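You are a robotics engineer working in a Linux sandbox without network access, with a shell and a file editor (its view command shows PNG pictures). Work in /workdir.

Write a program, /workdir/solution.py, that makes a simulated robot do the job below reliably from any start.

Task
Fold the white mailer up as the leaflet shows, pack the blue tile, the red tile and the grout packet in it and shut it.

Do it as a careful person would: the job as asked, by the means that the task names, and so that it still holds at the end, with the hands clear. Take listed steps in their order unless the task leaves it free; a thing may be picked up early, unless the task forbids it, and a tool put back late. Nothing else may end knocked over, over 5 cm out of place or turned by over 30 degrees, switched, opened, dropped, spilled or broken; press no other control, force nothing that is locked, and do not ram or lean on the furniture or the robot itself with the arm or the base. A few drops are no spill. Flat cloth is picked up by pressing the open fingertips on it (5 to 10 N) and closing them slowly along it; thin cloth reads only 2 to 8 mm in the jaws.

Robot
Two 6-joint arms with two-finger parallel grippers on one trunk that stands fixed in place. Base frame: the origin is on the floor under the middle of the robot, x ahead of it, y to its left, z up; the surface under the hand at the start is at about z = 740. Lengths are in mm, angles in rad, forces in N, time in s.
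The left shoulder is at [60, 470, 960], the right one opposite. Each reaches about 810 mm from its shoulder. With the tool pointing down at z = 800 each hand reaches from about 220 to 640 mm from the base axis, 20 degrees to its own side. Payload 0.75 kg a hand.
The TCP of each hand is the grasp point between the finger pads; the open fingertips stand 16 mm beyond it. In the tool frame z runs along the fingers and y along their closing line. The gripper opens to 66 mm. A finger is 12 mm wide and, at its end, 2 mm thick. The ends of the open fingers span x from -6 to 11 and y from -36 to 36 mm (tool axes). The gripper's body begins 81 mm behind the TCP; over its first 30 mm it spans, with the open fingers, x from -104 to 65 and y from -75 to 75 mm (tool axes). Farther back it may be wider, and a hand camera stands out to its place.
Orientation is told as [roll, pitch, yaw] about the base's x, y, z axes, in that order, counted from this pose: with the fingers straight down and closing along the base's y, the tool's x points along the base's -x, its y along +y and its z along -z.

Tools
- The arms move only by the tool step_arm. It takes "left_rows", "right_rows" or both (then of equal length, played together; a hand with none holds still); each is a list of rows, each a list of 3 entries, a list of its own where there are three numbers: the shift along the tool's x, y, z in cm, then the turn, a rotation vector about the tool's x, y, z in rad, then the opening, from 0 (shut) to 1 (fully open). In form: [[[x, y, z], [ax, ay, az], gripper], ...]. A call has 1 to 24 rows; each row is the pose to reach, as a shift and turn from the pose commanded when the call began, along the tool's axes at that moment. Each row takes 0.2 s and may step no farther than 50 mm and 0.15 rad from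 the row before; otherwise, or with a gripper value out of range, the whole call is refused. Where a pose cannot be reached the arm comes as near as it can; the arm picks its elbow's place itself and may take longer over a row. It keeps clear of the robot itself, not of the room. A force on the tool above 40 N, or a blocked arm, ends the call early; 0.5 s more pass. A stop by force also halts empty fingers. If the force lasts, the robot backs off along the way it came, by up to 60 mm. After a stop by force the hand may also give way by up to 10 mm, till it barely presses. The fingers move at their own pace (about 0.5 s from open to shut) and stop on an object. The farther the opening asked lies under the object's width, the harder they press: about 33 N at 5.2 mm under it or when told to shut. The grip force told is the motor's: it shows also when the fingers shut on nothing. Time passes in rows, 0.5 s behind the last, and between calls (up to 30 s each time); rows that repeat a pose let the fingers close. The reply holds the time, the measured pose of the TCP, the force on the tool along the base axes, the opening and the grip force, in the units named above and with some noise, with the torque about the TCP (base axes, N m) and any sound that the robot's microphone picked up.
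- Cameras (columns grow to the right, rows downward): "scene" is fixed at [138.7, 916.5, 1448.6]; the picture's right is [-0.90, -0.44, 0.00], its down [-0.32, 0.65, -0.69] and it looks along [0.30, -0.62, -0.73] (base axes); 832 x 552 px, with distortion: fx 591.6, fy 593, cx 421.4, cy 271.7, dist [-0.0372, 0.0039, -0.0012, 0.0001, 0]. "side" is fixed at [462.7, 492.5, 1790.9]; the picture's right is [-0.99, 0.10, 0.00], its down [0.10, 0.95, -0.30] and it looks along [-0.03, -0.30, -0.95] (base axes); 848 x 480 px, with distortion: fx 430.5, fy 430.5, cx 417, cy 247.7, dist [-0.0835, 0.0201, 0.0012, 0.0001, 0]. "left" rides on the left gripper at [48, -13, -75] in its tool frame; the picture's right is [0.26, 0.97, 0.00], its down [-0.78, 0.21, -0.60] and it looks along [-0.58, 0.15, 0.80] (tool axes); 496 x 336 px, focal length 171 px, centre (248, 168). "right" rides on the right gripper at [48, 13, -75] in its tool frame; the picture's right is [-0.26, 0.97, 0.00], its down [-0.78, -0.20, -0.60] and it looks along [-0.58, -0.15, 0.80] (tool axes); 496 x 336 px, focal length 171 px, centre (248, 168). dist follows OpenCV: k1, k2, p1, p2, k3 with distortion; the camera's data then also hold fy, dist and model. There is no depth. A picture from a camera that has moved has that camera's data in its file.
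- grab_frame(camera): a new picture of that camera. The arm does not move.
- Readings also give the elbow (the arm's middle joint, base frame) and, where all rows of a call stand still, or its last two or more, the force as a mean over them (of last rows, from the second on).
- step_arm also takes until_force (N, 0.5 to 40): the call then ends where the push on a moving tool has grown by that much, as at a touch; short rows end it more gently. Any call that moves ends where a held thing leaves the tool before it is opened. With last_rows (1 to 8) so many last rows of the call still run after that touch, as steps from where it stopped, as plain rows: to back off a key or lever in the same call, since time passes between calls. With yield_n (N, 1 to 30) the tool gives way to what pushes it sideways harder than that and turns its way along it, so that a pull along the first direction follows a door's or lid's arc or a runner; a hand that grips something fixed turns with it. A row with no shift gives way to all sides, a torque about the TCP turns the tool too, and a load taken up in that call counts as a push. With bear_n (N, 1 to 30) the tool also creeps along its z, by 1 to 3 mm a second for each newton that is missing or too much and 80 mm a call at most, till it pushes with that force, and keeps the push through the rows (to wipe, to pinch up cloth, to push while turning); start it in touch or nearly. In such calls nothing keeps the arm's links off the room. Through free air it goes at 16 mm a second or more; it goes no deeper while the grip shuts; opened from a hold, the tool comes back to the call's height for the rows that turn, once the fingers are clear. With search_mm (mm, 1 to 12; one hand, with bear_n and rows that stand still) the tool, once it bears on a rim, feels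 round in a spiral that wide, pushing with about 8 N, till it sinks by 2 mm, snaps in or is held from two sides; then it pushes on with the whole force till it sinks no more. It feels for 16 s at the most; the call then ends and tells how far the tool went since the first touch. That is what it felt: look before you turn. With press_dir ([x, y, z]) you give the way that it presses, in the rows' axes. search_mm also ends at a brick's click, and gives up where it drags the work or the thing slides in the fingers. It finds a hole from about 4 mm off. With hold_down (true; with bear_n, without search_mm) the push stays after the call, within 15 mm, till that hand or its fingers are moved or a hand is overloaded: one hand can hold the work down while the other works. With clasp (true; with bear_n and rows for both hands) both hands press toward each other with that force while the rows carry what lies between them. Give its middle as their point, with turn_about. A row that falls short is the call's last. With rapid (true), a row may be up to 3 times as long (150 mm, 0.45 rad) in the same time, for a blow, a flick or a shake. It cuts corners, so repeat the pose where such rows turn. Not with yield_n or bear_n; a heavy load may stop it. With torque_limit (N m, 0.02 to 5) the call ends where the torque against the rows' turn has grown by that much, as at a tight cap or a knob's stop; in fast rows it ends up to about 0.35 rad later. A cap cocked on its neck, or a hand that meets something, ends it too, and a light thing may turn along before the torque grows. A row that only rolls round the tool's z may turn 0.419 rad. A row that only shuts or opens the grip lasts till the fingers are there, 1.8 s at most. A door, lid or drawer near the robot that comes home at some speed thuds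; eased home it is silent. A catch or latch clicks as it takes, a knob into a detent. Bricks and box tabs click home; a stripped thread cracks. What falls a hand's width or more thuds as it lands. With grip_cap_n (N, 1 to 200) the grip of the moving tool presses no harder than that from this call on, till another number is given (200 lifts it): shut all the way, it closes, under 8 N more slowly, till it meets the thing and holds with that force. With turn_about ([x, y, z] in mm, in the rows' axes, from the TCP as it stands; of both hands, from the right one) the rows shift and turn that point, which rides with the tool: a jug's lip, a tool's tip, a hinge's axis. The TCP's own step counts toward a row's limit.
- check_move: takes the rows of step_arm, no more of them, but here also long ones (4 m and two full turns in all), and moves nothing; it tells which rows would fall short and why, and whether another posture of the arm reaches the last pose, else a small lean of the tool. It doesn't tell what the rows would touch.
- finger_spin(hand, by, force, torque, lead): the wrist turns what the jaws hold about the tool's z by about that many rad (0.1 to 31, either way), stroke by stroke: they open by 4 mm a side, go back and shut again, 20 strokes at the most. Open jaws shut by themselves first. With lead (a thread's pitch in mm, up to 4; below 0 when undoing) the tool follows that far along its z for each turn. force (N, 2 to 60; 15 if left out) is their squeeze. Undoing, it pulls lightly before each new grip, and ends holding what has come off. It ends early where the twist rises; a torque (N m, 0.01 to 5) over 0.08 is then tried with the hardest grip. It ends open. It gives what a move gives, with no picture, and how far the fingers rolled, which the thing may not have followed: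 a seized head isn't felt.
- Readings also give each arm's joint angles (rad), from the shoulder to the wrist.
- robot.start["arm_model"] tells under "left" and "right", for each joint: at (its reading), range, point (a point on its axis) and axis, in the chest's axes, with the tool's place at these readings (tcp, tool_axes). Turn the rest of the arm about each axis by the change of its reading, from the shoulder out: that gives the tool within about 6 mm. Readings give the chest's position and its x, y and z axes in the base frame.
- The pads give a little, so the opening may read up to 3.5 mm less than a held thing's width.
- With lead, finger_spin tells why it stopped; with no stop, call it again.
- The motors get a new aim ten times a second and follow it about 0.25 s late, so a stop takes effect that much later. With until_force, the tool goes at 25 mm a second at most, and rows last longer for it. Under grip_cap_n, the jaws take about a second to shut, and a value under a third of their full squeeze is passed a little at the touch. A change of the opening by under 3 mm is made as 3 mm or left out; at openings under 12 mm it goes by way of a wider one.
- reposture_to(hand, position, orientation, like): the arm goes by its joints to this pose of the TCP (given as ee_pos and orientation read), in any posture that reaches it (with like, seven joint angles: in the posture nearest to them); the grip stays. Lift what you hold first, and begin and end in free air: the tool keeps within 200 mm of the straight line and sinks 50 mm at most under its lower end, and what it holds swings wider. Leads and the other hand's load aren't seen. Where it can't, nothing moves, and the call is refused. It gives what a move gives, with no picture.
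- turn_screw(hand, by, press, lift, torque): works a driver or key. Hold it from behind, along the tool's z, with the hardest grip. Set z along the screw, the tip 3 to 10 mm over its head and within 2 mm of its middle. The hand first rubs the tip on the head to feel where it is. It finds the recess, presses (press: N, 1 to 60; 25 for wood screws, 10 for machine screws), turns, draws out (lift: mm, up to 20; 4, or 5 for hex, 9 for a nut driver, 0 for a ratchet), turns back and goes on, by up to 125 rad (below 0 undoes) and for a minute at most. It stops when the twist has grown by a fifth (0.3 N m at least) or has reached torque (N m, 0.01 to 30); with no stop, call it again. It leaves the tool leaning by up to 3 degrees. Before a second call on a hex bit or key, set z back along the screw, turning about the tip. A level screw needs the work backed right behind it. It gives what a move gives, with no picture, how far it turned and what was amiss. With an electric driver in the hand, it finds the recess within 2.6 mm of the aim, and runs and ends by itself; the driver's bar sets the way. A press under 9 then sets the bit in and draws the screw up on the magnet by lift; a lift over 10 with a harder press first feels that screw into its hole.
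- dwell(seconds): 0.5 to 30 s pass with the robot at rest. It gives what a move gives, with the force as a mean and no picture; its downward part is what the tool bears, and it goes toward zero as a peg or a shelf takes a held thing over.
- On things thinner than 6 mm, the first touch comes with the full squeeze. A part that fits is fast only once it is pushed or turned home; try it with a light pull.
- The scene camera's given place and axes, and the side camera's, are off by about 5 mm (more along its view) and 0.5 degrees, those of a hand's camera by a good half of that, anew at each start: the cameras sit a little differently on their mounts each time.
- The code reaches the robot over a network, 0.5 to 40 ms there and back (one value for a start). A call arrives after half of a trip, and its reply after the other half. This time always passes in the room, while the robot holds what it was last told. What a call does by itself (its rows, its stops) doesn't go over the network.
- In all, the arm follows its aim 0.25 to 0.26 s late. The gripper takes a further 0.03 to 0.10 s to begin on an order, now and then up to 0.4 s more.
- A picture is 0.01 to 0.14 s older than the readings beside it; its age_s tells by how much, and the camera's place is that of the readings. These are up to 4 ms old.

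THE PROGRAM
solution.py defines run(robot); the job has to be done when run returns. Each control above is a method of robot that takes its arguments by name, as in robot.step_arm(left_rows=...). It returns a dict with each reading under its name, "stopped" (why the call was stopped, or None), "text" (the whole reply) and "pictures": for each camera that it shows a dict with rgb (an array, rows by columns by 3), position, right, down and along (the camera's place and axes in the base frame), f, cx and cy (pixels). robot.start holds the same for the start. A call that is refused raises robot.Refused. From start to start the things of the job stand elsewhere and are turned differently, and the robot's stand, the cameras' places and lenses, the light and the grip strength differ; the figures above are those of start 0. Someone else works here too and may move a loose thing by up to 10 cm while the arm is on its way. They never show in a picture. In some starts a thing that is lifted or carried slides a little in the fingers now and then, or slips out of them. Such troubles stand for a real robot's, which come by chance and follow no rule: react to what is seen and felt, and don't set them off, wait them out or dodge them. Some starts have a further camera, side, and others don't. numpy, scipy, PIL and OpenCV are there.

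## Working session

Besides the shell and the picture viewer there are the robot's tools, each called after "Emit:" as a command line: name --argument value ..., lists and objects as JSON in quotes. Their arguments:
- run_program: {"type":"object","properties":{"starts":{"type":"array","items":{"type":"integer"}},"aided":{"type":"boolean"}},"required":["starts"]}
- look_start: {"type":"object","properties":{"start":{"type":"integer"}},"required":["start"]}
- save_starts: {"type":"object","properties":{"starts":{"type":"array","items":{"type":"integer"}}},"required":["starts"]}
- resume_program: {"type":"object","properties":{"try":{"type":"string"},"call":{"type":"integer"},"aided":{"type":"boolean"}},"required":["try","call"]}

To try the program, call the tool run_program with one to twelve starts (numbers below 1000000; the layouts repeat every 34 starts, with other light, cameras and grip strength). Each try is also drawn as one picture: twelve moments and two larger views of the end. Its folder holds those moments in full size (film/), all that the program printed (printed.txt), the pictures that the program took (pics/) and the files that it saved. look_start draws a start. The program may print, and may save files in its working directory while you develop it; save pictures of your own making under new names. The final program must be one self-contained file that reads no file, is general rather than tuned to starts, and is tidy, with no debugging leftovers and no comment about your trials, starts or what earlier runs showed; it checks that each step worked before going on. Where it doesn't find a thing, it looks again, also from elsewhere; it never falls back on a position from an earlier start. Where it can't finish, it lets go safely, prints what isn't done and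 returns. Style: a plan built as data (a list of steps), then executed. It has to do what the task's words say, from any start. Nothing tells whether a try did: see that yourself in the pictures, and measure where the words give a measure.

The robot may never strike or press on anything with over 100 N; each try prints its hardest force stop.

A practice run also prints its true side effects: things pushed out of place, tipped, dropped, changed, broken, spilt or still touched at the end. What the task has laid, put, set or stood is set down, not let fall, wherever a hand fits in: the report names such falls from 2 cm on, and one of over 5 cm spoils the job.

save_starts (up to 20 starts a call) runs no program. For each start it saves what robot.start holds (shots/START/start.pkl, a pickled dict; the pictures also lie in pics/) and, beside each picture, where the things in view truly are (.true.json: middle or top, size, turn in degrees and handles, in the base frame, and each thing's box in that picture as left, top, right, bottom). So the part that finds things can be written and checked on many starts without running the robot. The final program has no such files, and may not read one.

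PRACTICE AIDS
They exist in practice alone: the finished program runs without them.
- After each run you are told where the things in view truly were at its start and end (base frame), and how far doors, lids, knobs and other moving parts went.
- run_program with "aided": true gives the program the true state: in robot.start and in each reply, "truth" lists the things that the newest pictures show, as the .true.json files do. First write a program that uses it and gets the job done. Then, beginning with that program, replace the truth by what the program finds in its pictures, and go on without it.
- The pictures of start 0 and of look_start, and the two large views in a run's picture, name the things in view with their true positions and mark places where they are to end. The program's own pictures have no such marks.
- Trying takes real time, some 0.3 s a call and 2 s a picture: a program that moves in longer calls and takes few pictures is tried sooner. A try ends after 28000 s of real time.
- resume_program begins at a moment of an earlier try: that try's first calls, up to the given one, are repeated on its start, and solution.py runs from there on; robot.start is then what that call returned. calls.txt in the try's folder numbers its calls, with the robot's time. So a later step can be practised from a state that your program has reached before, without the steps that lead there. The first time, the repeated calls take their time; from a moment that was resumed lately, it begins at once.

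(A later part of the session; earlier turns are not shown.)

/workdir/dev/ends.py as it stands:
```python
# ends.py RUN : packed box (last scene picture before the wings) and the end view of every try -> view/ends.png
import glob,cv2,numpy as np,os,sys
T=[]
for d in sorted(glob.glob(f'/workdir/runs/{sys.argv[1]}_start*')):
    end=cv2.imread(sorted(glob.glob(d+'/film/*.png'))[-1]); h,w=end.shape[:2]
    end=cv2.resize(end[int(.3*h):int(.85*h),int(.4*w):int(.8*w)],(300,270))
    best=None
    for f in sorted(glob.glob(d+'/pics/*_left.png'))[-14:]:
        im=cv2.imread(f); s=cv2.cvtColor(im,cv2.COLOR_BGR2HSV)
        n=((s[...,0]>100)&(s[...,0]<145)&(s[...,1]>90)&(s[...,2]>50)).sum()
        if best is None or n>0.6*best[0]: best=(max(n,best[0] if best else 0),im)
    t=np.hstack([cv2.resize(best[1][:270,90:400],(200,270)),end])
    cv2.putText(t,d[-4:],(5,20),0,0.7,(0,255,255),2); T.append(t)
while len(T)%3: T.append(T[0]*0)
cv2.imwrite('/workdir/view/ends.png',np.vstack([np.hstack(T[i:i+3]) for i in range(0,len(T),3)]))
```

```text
truly, at the start (base frame, mm): white mailer middle [357.0, 188.0, 741.0], turned -62.0 degrees; blue tile middle [426.0, -144.0, 757.0], turned -153.0 degrees; white mailer inside top [361.0, 190.0, 742.0], turned -62.0 degrees; red tile middle [461.0, -221.0, 757.0], turned -153.0 degrees; grout packet middle [497.0, -298.0, 758.0], turned -158.0 degrees; white mailer right front ear middle [331.0, 38.0, 741.0], turned to -0.0 degrees (shut 90.0, open 0.0); white mailer front wall middle [274.0, 144.0, 741.0], turned to 0.0 degrees (shut 90.0, open 0.0); white mailer right outer wall middle [418.0, 73.0, 741.0], turned to 0.0 degrees (shut 90.0, open 0.0); white mailer right wall top middle [435.0, 41.0, 741.0], turned to 0.0 degrees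 (shut 90.0, open 0.0); white mailer right inner wall middle [452.0, 9.0, 741.0], turned to 0.0 degrees (shut 90.0, open 0.0); white mailer right back ear middle [496.0, 125.0, 741.0], turned to 0.0 degrees (shut 90.0, open 0.0); white mailer back wall middle [441.0, 233.0, 741.0], turned to -0.0 degrees (shut 90.0, open 0.0); white mailer left front ear middle [218.0, 251.0, 741.0], turned to -0.0 degrees (shut 90.0, open 0.0); white mailer left outer wall middle [296.0, 303.0, 741.0], turned to -0.0 degrees (shut 90.0, open 0.0); white mailer left wall top middle [279.0, 335.0, 741.0], turned to 0.0 degrees (shut 90.0, open 0.0); white mailer left back ear middle [383.0, 338.0, 741.0], turned to 0.0 degrees (shut 90.0, open 0.0)
truly, at the end (base frame, mm): white mailer left wall top middle [361.0, 366.0, 809.0], turned to 87.6 degrees (shut 90.0, open 0.0); white mailer left outer wall middle [361.0, 368.0, 775.0], turned to 89.6 degrees (shut 90.0, open 0.0); white mailer left inner wall middle [361.0, 363.0, 776.0], turned to 92.5 degrees (shut 90.0, open 0.0); sample board middle [461.0, -221.0, 744.0], turned -155.0 degrees; white mailer lid middle [360.0, 272.0, 807.0], turned to 90.8 degrees (shut 90.0, open 0.0); white mailer front wall middle [298.0, 273.0, 775.0], turned to 89.2 degrees (shut 90.0, open 0.0); white mailer tuck flap middle [300.0, 273.0, 774.0], turned to 88.8 degrees (shut 90.0, open 0.0); white mailer back wall middle [420.0, 271.0, 775.0], turned to 91.1 degrees (shut 90.0, open 0.0); white mailer right wall top middle [359.0, 178.0, 809.0], turned to 88.5 degrees (shut 90.0, open 0.0); white mailer right inner wall middle [359.0, 181.0, 776.0], turned to 91.5 degrees (shut 90.0, open 0.0)
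truly, parts that move: white mailer right front ear turns from 90 (shut) to 0 (open) degrees: -0 at the start, -0 to 145.5 on the way, 89.5 at the end; white mailer front wall turns from 90 (shut) to 0 (open) degrees: 0 at the start, 0 to 91.7 on the way, 89.2 at the end; white mailer right outer wall turns from 90 (shut) to 0 (open) degrees: 0 at the start, -2.6 to 90.3 on the way, 89.6 at the end; white mailer right wall top turns from 90 (shut) to 0 (open) degrees: 0 at the start, -0.3 to 103.6 on the way, 88.5 at the end; white mailer right inner wall turns from 90 (shut) to 0 (open) degrees: 0 at the start, 0 to 101.4 on the way, 91.5 at the end; white mailer right back ear turns from 90 (shut) to 0 (open) degrees: 0 at the start, 0 to 144.6 on the way, 89.5 at the end; white mailer back wall turns from 90 (shut) to 0 (open) degrees: -0 at the start, -0 to 91.1 on the way, 91.1 at the end; white mailer left front ear turns from 90 (shut) to 0 (open) degrees: -0 at the start, -0 to 146.3 on the way, 89.6 at the end
Could not pack the red tile: stopped in row 4 (left hand): the held thing left the tool; the commanded pose is now the measured one

start 8055: the program ran to its end; ended at 913 s after 552 calls; force stops 0; side effects: none; picture: runs/109_start8055/film.png
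truly, at the start (base frame, mm): white mailer middle [334.0, 155.0, 741.0], turned -123.0 degrees; blue tile middle [629.0, -143.0, 758.0], turned 62.0 degrees; white mailer inside top [338.0, 153.0, 742.0], turned -123.0 degrees; red tile middle [556.0, -100.0, 759.0], turned 62.0 degrees; grout packet middle [482.0, -57.0, 760.0], turned 57.0 degrees; white mailer right lid wing middle [433.0, -43.0, 741.0], turned to -0.0 degrees (shut 90.0, open 0.0); white mailer right back ear middle [347.0, 3.0, 741.0], turned to 0.1 degrees (shut 90.0, open 0.0); sample board middle [556.0, -100.0, 746.0], turned 60.0 degrees; white mailer front wall middle [255.0, 207.0, 741.0], turned to 0.0 degrees (shut 90.0, open 0.0); white mailer back wall middle [414.0, 104.0, 741.0], turned to 0.0 degrees (shut 90.0, open 0.0); white mailer right outer wall middle [264.0, 46.0, 741.0], turned to 0.1 degrees (shut 90.0, open 0.0); white mailer right front ear middle [190.0, 105.0, 741.0], turned to 0.1 degrees (shut 90.0, open 0.0); white mailer left outer wall middle [405.0, 265.0, 741.0], turned to -0.1 degrees (shut 90.0, open 0.0); white mailer right wall top middle [244.0, 16.0, 741.0], turned to -0.0 degrees (shut 90.0, open 0.0); white mailer right inner wall middle [225.0, -14.0, 741.0], turned to -0.0 degrees (shut 90.0, open 0.0); white mailer left front ear middle [321.0, 308.0, 741.0], turned to -0.0 degrees (shut 90.0, open 0.0)
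truly, at the end (base frame, mm): white mailer left wall top middle [364.0, 361.0, 809.0], turned to 87.8 degrees (shut 90.0, open 0.0); white mailer left outer wall middle [364.0, 363.0, 775.0], turned to 89.6 degrees (shut 90.0, open 0.0); white mailer left lid wing middle [364.0, 356.0, 781.0], turned to 88.4 degrees (shut 90.0, open 0.0); white mailer left inner wall middle [364.0, 359.0, 776.0], turned to 92.3 degrees (shut 90.0, open 0.0); white mailer lid middle [365.0, 267.0, 807.0], turned to 90.8 degrees (shut 90.0, open 0.0); white mailer front wall middle [304.0, 267.0, 775.0], turned to 89.2 degrees (shut 90.0, open 0.0); white mailer tuck flap middle [306.0, 267.0, 774.0], turned to 88.8 degrees (shut 90.0, open 0.0); white mailer back wall middle [426.0, 268.0, 775.0], turned to 91.1 degrees (shut 90.0, open 0.0); sample board middle [555.0, -100.0, 744.0], turned 60.0 degrees; white mailer right wall top middle [366.0, 174.0, 809.0], turned to 88.5 degrees (shut 90.0, open 0.0); white mailer right lid wing middle [366.0, 179.0, 781.0], turned to 88.7 degrees (shut 90.0, open 0.0); white mailer right inner wall middle [366.0, 176.0, 776.0], turned to 91.4 degrees (shut 90.0, open 0.0); white mailer right outer wall middle [366.0, 171.0, 775.0], turned to 89.6 degrees (shut 90.0, open 0.0)
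truly, parts that move: white mailer right lid wing turns from 90 (shut) to 0 (open) degrees: -0 at the start, -0.4 to 98.1 on the way, 88.7 at the end; white mailer right back ear turns from 90 (shut) to 0 (open) degrees: 0.1 at the start, 0.1 to 147 on the way, 89.5 at the end; white mailer front wall turns from 90 (shut) to 0 (open) degrees: 0 at the start, 0 to 91.8 on the way, 89.2 at the end; white mailer back wall turns from 90 (shut) to 0 (open) degrees: 0 at the start, -0.4 to 91.2 on the way, 91.1 at the end; white mailer right outer wall turns from 90 (shut) to 0 (open) degrees: 0.1 at the start, -2.5 to 90.3 on the way, 89.6 at the end; white mailer right front ear turns from 90 (shut) to 0 (open) degrees: 0.1 at the start, 0.1 to 145.1 on the way, 89.5 at the end; white mailer left outer wall turns from 90 (shut) to 0 (open) degrees: -0.1 at the start, -0.1 to 109.9 on the way, 89.6 at the end; white mailer right wall top turns from 90 (shut) to 0 (open) degrees: -0 at the start, -0.3 to 103.3 on the way, 88.5 at the end

start 8056: the program ran to its end; ended at 862 s after 525 calls; force stops 0; side effects: none; picture: runs/109_start8056/film.png
truly, at the start (base frame, mm): white mailer middle [385.0, 296.0, 741.0], turned -96.0 degrees; blue tile middle [348.0, -29.0, 757.0], turned -162.0 degrees; white mailer inside top [389.0, 295.0, 742.0], turned -96.0 degrees; red tile middle [372.0, -111.0, 757.0], turned -162.0 degrees; grout packet middle [395.0, -192.0, 758.0], turned -167.0 degrees; sample board middle [372.0, -111.0, 744.0], turned -164.0 degrees; white mailer back wall middle [480.0, 286.0, 741.0], turned to -0.0 degrees (shut 90.0, open 0.0); white mailer front wall middle [291.0, 305.0, 741.0], turned to 0.0 degrees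 (shut 90.0, open 0.0); white mailer left outer wall middle [398.0, 425.0, 741.0], turned to -0.0 degrees (shut 90.0, open 0.0); white mailer right outer wall middle [372.0, 166.0, 741.0], turned to 0.0 degrees (shut 90.0, open 0.0); white mailer left back ear middle [490.0, 407.0, 741.0], turned to 0.0 degrees (shut 90.0, open 0.0); white mailer right inner wall middle [365.0, 95.0, 741.0], turned to 0.0 degrees (shut 90.0, open 0.0); white mailer right back ear middle [466.0, 166.0, 741.0], turned to 0.0 degrees (shut 90.0, open 0.0); white mailer left front ear middle [304.0, 425.0, 741.0], turned to -0.0 degrees (shut 90.0, open 0.0); white mailer right front ear middle [280.0, 185.0, 741.0], turned to -0.0 degrees (shut 90.0, open 0.0); white mailer left wall top middle [402.0, 461.0, 741.0], turned to 0.0 degrees (shut 90.0, open 0.0)
truly, at the end (base frame, mm): white mailer left wall top middle [362.0, 361.0, 809.0], turned to 89.3 degrees (shut 90.0, open 0.0); white mailer left outer wall middle [362.0, 363.0, 775.0], turned to 89.6 degrees (shut 90.0, open 0.0); white mailer left lid wing middle [362.0, 355.0, 781.0], turned to 89.0 degrees (shut 90.0, open 0.0); white mailer left inner wall middle [362.0, 358.0, 776.0], turned to 90.3 degrees (shut 90.0, open 0.0); sample board middle [372.0, -111.0, 744.0], turned -164.0 degrees; white mailer lid middle [363.0, 267.0, 807.0], turned to 90.8 degrees (shut 90.0, open 0.0); white mailer front wall middle [302.0, 266.0, 775.0], turned to 89.2 degrees (shut 90.0, open 0.0); white mailer tuck flap middle [304.0, 266.0, 774.0], turned to 88.8 degrees (shut 90.0, open 0.0); white mailer back wall middle [424.0, 268.0, 775.0], turned to 91.1 degrees (shut 90.0, open 0.0); white mailer right wall top middle [365.0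, 173.0, 809.0], turned to 88.5 degrees (shut 90.0, open 0.0); white mailer right lid wing middle [364.0, 179.0, 781.0], turned to 89.2 degrees (shut 90.0, open 0.0); white mailer right inner wall middle [365.0, 176.0, 776.0], turned to 90.9 degrees (shut 90.0, open 0.0); white mailer right outer wall middle [365.0, 171.0, 775.0], turned to 89.6 degrees (shut 90.0, open 0.0)
truly, parts that move: white mailer back wall turns from 90 (shut) to 0 (open) degrees: -0 at the start, -0.1 to 91.5 on the way, 91.1 at the end; white mailer front wall turns from 90 (shut) to 0 (open) degrees: 0 at the start, -0.2 to 91.7 on the way, 89.2 at the end; white mailer left outer wall turns from 90 (shut) to 0 (open) degrees: -0 at the start, -0 to 109.1 on the way, 89.6 at the end; white mailer right outer wall turns from 90 (shut) to 0 (open) degrees: 0 at the start, -2.1 to 90.3 on the way, 89.6 at the end; white mailer left back ear turns from 90 (shut) to 0 (open) degrees: 0 at the start, 0 to 143.7 on the way, 89.6 at the end; white mailer right inner wall turns from 90 (shut) to 0 (open) degrees: 0 at the start, 0 to 94.2 on the way, 90.9 at the end; white mailer right back ear turns from 90 (shut) to 0 (open) degrees: 0 at the start, 0 to 146 on the way, 89.6 at the end; white mailer left front ear turns from 90 (shut) to 0 (open) degrees: -0 at the start, -0 to 144.3 on the way, 89.6 at the end
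Could not pack the blue tile: stopped in row 4 (left hand): the held thing left the tool; the commanded pose is now the measured one

start 8057: the program ran to its end; ended at 886 s after 528 calls; force stops 0; side effects: none; picture: runs/109_start8057/film.png
truly, at the start (base frame, mm): white mailer middle [385.0, 282.0, 741.0], turned -58.0 degrees; blue tile middle [364.0, -165.0, 757.0], turned -49.0 degrees; white mailer inside top [389.0, 284.0, 742.0], turned -58.0 degrees; red tile middle [429.0, -111.0, 757.0], turned -49.0 degrees; grout packet middle [495.0, -57.0, 758.0], turned -54.0 degrees; white mailer right outer wall middle [454.0, 172.0, 741.0], turned to 0.0 degrees (shut 90.0, open 0.0); white mailer back wall middle [466.0, 332.0, 741.0], turned to -0.0 degrees (shut 90.0, open 0.0); white mailer right back ear middle [528.0, 229.0, 741.0], turned to 0.0 degrees (shut 90.0, open 0.0); white mailer front wall middle [305.0, 232.0, 741.0], turned to 0.0 degrees (shut 90.0, open 0.0); white mailer right wall top middle [473.0, 141.0, 741.0], turned to 0.0 degrees (shut 90.0, open 0.0); white mailer right front ear middle [369.0, 130.0, 741.0], turned to -0.0 degrees (shut 90.0, open 0.0); white mailer right inner wall middle [492.0, 110.0, 741.0], turned to 0.0 degrees (shut 90.0, open 0.0); white mailer left outer wall middle [317.0, 393.0, 741.0], turned to -0.0 degrees (shut 90.0, open 0.0); white mailer lid middle [546.0, 382.0, 741.0], turned to 0.0 degrees (shut 90.0, open 0.0); white mailer left back ear middle [401.0, 434.0, 741.0], turned to 0.0 degrees (shut 90.0, open 0.0); sample board middle [429.0, -111.0, 744.0], turned -51.0 degrees
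truly, at the end (base frame, mm): white mailer left wall top middle [359.0, 362.0, 809.0], turned to 87.8 degrees (shut 90.0, open 0.0); white mailer left outer wall middle [359.0, 364.0, 775.0], turned to 89.6 degrees (shut 90.0, open 0.0); white mailer left inner wall middle [359.0, 359.0, 776.0], turned to 92.3 degrees (shut 90.0, open 0.0); white mailer lid middle [358.0, 268.0, 807.0], turned to 90.8 degrees (shut 90.0, open 0.0); sample board middle [429.0, -111.0, 744.0], turned -51.0 degrees; white mailer front wall middle [297.0, 268.0, 775.0], turned to 89.2 degrees (shut 90.0, open 0.0); white mailer tuck flap middle [299.0, 268.0, 774.0], turned to 88.8 degrees (shut 90.0, open 0.0); white mailer back wall middle [419.0, 268.0, 775.0], turned to 91.1 degrees (shut 90.0, open 0.0); white mailer right wall top middle [358.0, 174.0, 809.0], turned to 88.4 degrees (shut 90.0, open 0.0); white mailer right inner wall middle [358.0, 177.0, 776.0], turned to 91.0 degrees (shut 90.0, open 0.0); white mailer right outer wall middle [358.0, 172.0, 775.0], turned to 89.6 degrees (shut 90.0, open 0.0)
truly, parts that move: white mailer right outer wall turns from 90 (shut) to 0 (open) degrees: 0 at the start, -2.3 to 90.3 on the way, 89.6 at the end; white mailer back wall turns from 90 (shut) to 0 (open) degrees: -0 at the start, -0 to 91.1 on the way, 91.1 at the end; white mailer right back ear turns from 90 (shut) to 0 (open) degrees: 0 at the start, 0 to 144.9 on the way, 89.5 at the end; white mailer front wall turns from 90 (shut) to 0 (open) degrees: 0 at the start, -0.1 to 91.7 on the way, 89.2 at the end; white mailer right wall top turns from 90 (shut) to 0 (open) degrees: 0 at the start, -0.3 to 102.5 on the way, 88.4 at the end; white mailer right front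 ear turns from 90 (shut) to 0 (open) degrees: -0 at the start, -0 to 143.6 on the way, 89.5 at the end; white mailer right inner wall turns from 90 (shut) to 0 (open) degrees: 0 at the start, 0 to 94.6 on the way, 91 at the end; white mailer left outer wall turns from 90 (shut) to 0 (open) degrees: -0 at the start, -0 to 108.6 on the way, 89.6 at the end

start 8058: the program ran to its end; ended at 937 s after 557 calls; force stops 0; side effects: none; picture: runs/109_start8058/film.png
truly, at the start (base frame, mm): white mailer middle [351.0, 358.0, 741.0], turned -59.0 degrees; blue tile middle [375.0, 4.0, 757.0], turned -146.0 degrees; white mailer inside top [354.0, 360.0, 742.0], turned -59.0 degrees; red tile middle [421.0, -68.0, 757.0], turned -146.0 degrees; grout packet middle [466.0, -140.0, 758.0], turned -151.0 degrees; white mailer back wall middle [432.0, 407.0, 741.0], turned to -0.0 degrees (shut 90.0, open 0.0); white mailer right back ear middle [493.0, 303.0, 741.0], turned to 0.0 degrees (shut 90.0, open 0.0); white mailer right outer wall middle [418.0, 247.0, 741.0], turned to 0.0 degrees (shut 90.0, open 0.0); white mailer front wall middle [270.0, 309.0, 741.0], turned to 0.0 degrees (shut 90.0, open 0.0); white mailer right wall top middle [437.0, 216.0, 741.0], turned to 0.0 degrees (shut 90.0, open 0.0); white mailer lid middle [512.0, 456.0, 741.0], turned to 0.0 degrees (shut 90.0, open 0.0); white mailer left back ear middle [368.0, 510.0, 741.0], turned to 0.0 degrees (shut 90.0, open 0.0); white mailer left outer wall middle [283.0, 469.0, 741.0], turned to -0.0 degrees (shut 90.0, open 0.0); white mailer right front ear middle [333.0, 206.0, 741.0], turned to -0.0 degrees (shut 90.0, open 0.0); white mailer right lid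 wing middle [572.0, 360.0, 741.0], turned to 0.0 degrees (shut 90.0, open 0.0); white mailer right inner wall middle [455.0, 185.0, 741.0], turned to 0.0 degrees (shut 90.0, open 0.0)
truly, at the end (base frame, mm): white mailer left wall top middle [350.0, 363.0, 809.0], turned to 88.9 degrees (shut 90.0, open 0.0); white mailer left outer wall middle [350.0, 365.0, 775.0], turned to 89.6 degrees (shut 90.0, open 0.0); white mailer left lid wing middle [349.0, 357.0, 781.0], turned to 88.4 degrees (shut 90.0, open 0.0); white mailer left inner wall middle [350.0, 360.0, 776.0], turned to 91.2 degrees (shut 90.0, open 0.0); white mailer lid middle [352.0, 269.0, 807.0], turned to 90.8 degrees (shut 90.0, open 0.0); white mailer front wall middle [291.0, 267.0, 775.0], turned to 89.2 degrees (shut 90.0, open 0.0); white mailer tuck flap middle [293.0, 267.0, 774.0], turned to 88.8 degrees (shut 90.0, open 0.0); white mailer back wall middle [413.0, 271.0, 775.0], turned to 91.1 degrees (shut 90.0, open 0.0); sample board middle [439.0, -97.0, 744.0], turned -148.0 degrees; white mailer right wall top middle [355.0, 175.0, 809.0], turned to 88.6 degrees (shut 90.0, open 0.0); white mailer right inner wall middle [355.0, 178.0, 776.0], turned to 91.1 degrees (shut 90.0, open 0.0)
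truly, parts that move: white mailer back wall turns from 90 (shut) to 0 (open) degrees: -0 at the start, -0 to 91.3 on the way, 91.1 at the end; white mailer right back ear turns from 90 (shut) to 0 (open) degrees: 0 at the start, 0 to 142.8 on the way, 89.5 at the end; white mailer right outer wall turns from 90 (shut) to 0 (open) degrees: 0 at the start, -1.7 to 90.3 on the way, 89.6 at the end; white mailer front wall turns from 90 (shut) to 0 (open) degrees: 0 at the start, 0 to 91.7 on the way, 89.2 at the end; white mailer right wall top turns from 90 (shut) to 0 (open) degrees: 0 at the start, -0.2 to 102 on the way, 88.6 at the end; white mailer lid turns from 90 (shut) to 0 (open) degrees: 0 at the start, -78.7 to 90.9 on the way, 90.8 at the end; white mailer left back ear turns from 90 (shut) to 0 (open) degrees: 0 at the start, 0 to 143.8 on the way, 89.6 at the end; white mailer left outer wall turns from 90 (shut) to 0 (open) degrees: -0 at the start, -0 to 109.5 on the way, 89.6 at the end

start 8059: the program ran to its end; ended at 854 s after 521 calls; force stops 0; side effects: none; picture: runs/109_start8059/film.png
truly, at the start (base frame, mm): white mailer middle [390.0, 321.0, 741.0], turned -90.0 degrees; blue tile middle [459.0, 5.0, 757.0], turned -127.0 degrees; white mailer inside top [394.0, 321.0, 742.0], turned -90.0 degrees; red tile middle [525.0, -48.0, 757.0], turned -127.0 degrees; grout packet middle [591.0, -101.0, 758.0], turned -132.0 degrees; white mailer front wall middle [296.0, 321.0, 741.0], turned to 0.0 degrees (shut 90.0, open 0.0); white mailer right front ear middle [296.0, 201.0, 741.0], turned to -0.0 degrees (shut 90.0, open 0.0); white mailer right outer wall middle [390.0, 191.0, 741.0], turned to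 0.0 degrees (shut 90.0, open 0.0); white mailer right wall top middle [390.0, 155.0, 741.0], turned to 0.0 degrees (shut 90.0, open 0.0); white mailer right inner wall middle [389.0, 119.0, 741.0], turned to 0.0 degrees (shut 90.0, open 0.0); white mailer back wall middle [486.0, 320.0, 741.0], turned to -0.0 degrees (shut 90.0, open 0.0); white mailer right back ear middle [483.0, 200.0, 741.0], turned to 0.0 degrees (shut 90.0, open 0.0); white mailer left front ear middle [298.0, 442.0, 741.0], turned to -0.0 degrees (shut 90.0, open 0.0); white mailer left outer wall middle [391.0, 451.0, 741.0], turned to -0.0 degrees (shut 90.0, open 0.0); white mailer left back ear middle [485.0, 441.0, 741.0], turned to 0.0 degrees (shut 90.0, open 0.0); sample board middle [525.0, -48.0, 744.0], turned -129.0 degrees
truly, at the end (base frame, mm): white mailer left wall top middle [353.0, 363.0, 809.0], turned to 88.1 degrees (shut 90.0, open 0.0); white mailer left outer wall middle [353.0, 366.0, 775.0], turned to 89.6 degrees (shut 90.0, open 0.0); white mailer left lid wing middle [352.0, 358.0, 781.0], turned to 88.4 degrees (shut 90.0, open 0.0); white mailer left inner wall middle [353.0, 361.0, 776.0], turned to 92.0 degrees (shut 90.0, open 0.0); white mailer lid middle [355.0, 270.0, 807.0], turned to 90.9 degrees (shut 90.0, open 0.0); white mailer front wall middle [294.0, 268.0, 775.0], turned to 89.2 degrees (shut 90.0, open 0.0); white mailer tuck flap middle [296.0, 268.0, 774.0], turned to 88.8 degrees (shut 90.0, open 0.0); white mailer back wall middle [415.0, 271.0, 775.0], turned to 91.1 degrees (shut 90.0, open 0.0); white mailer right wall top middle [358.0, 176.0, 809.0], turned to 88.1 degrees (shut 90.0, open 0.0); white mailer right lid wing middle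 [357.0, 182.0, 781.0], turned to 89.2 degrees (shut 90.0, open 0.0); white mailer right inner wall middle [357.0, 179.0, 776.0], turned to 91.3 degrees (shut 90.0, open 0.0); sample board middle [525.0, -48.0, 744.0], turned -129.0 degrees; white mailer right outer wall middle [358.0, 174.0, 775.0], turned to 89.6 degrees (shut 90.0, open 0.0)
truly, parts that move: white mailer front wall turns from 90 (shut) to 0 (open) degrees: 0 at the start, -0.4 to 91.8 on the way, 89.2 at the end; white mailer right front ear turns from 90 (shut) to 0 (open) degrees: -0 at the start, -0 to 144 on the way, 89.5 at the end; white mailer right outer wall turns from 90 (shut) to 0 (open) degrees: 0 at the start, -1.5 to 90.3 on the way, 89.6 at the end; white mailer right wall top turns from 90 (shut) to 0 (open) degrees: 0 at the start, -0.3 to 101.6 on the way, 88.1 at the end; white mailer right inner wall turns from 90 (shut) to 0 (open) degrees: 0 at the start, 0 to 104 on the way, 91.3 at the end; white mailer back wall turns from 90 (shut) to 0 (open) degrees: -0 at the start, -0.1 to 91.5 on the way, 91.1 at the end; white mailer right back ear turns from 90 (shut) to 0 (open) degrees: 0 at the start, 0 to 144.8 on the way, 89.5 at the end; white mailer left front ear turns from 90 (shut) to 0 (open) degrees: -0 at the start, -0 to 144.5 on the way, 89.6 at the end
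```

```bash
cd /workdir; for d in runs/107_start* runs/109_start*; do echo "$d: $(cat $d/printed.txt | cut -c1-110 | tr '\n' '|')"; done; python3 dev/ends.py 109; cmp solution.py dev/solution_107.py && echo same; grep -nE "open\(|pickle|truth|imwrite|np\.load|start[ _]?[0-9]{2,}" solution.py | head; grep -c "" solution.py; for r in 107 108 109; do grep -il "thud" runs/${r}_start*/calls.txt 2>/dev/null; done
```

```text
runs/107_start8036: 
runs/107_start8037: 
runs/107_start8038: Could not pack the blue tile: stopped in row 4 (right hand): the held thing left the tool; the commanded pose |
runs/107_start8039: Could not pack the red tile: stopped in row 4 (left hand): the held thing left the tool; the commanded pose is|
runs/107_start8040: 
runs/107_start8041: 
runs/107_start8042: Could not stand the walls up: it did not come out as it should|
runs/107_start8043: Could not pack the red tile: stopped in row 4 (right hand): the held thing left the tool; the commanded pose i|
runs/107_start8044: 
runs/107_start8045: 
runs/107_start8046: 
runs/107_start8047: 
runs/109_start8048: 
runs/109_start8049: Could not pack the red tile: stopped in row 4 (left hand): the held thing left the tool; the commanded pose is|
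runs/109_start8050: 
runs/109_start8051: 
runs/109_start8052: 
runs/109_start8053: 
runs/109_start8054: Could not pack the red tile: stopped in row 4 (left hand): the held thing left the tool; the commanded pose is|
runs/109_start8055: 
runs/109_start8056: Could not pack the blue tile: stopped in row 4 (left hand): the held thing left the tool; the commanded pose i|
runs/109_start8057: 
runs/109_start8058: 
runs/109_start8059: 
same
2659
```

View /workdir/view/ends.png

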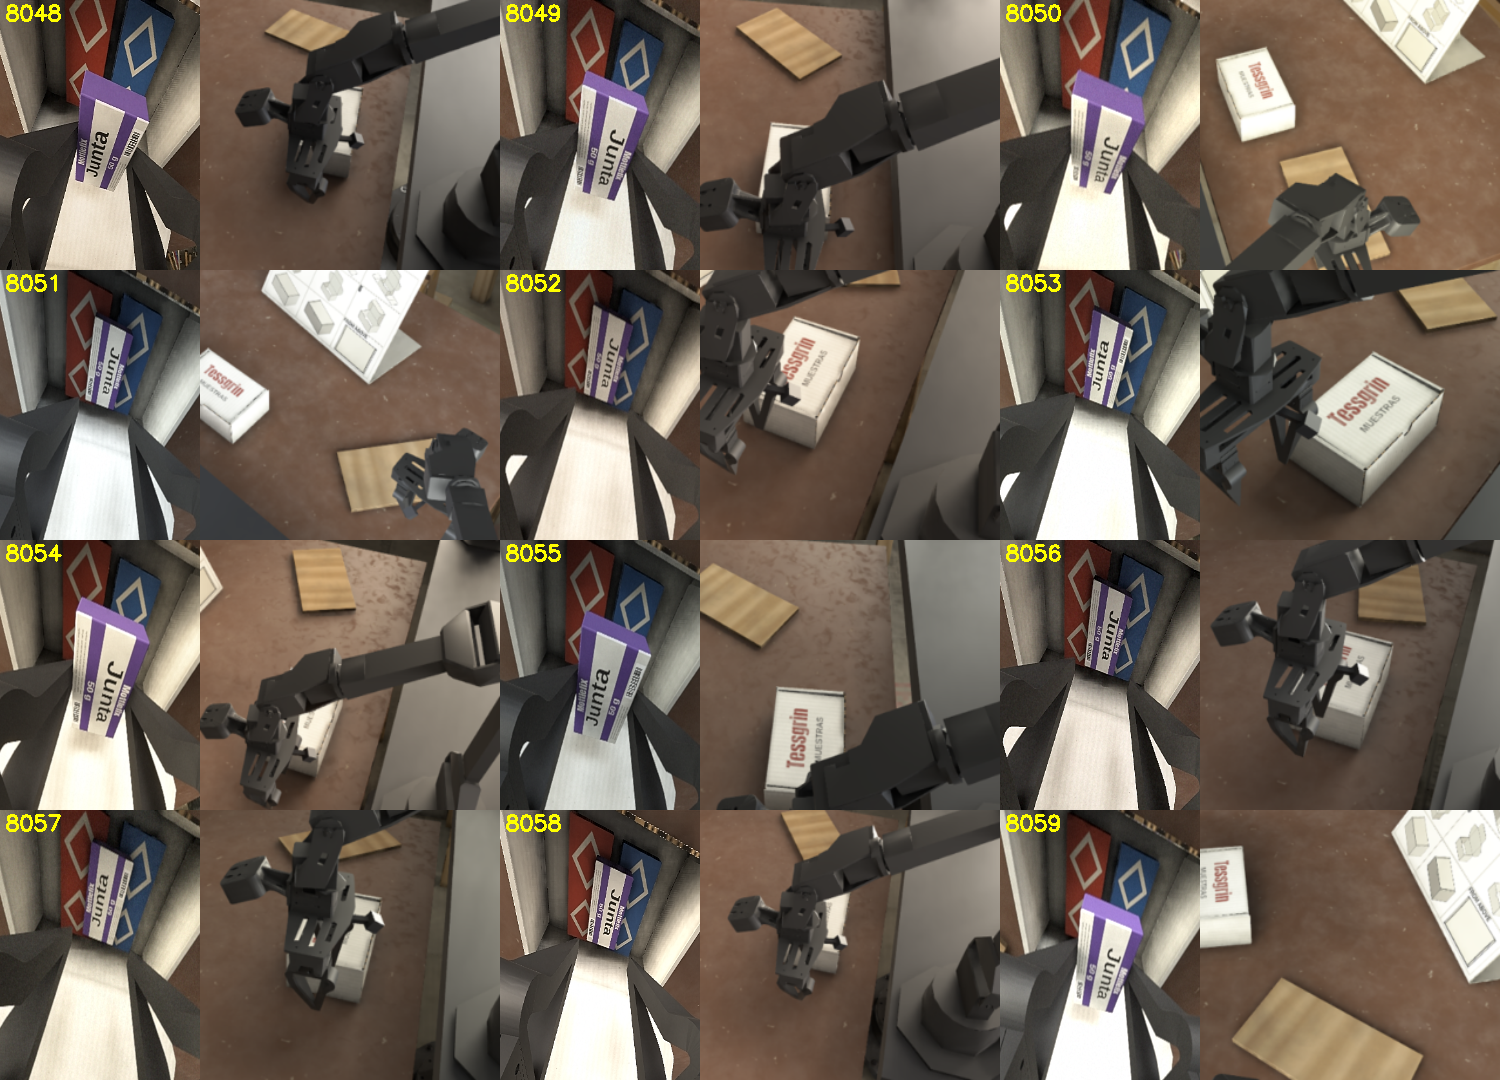

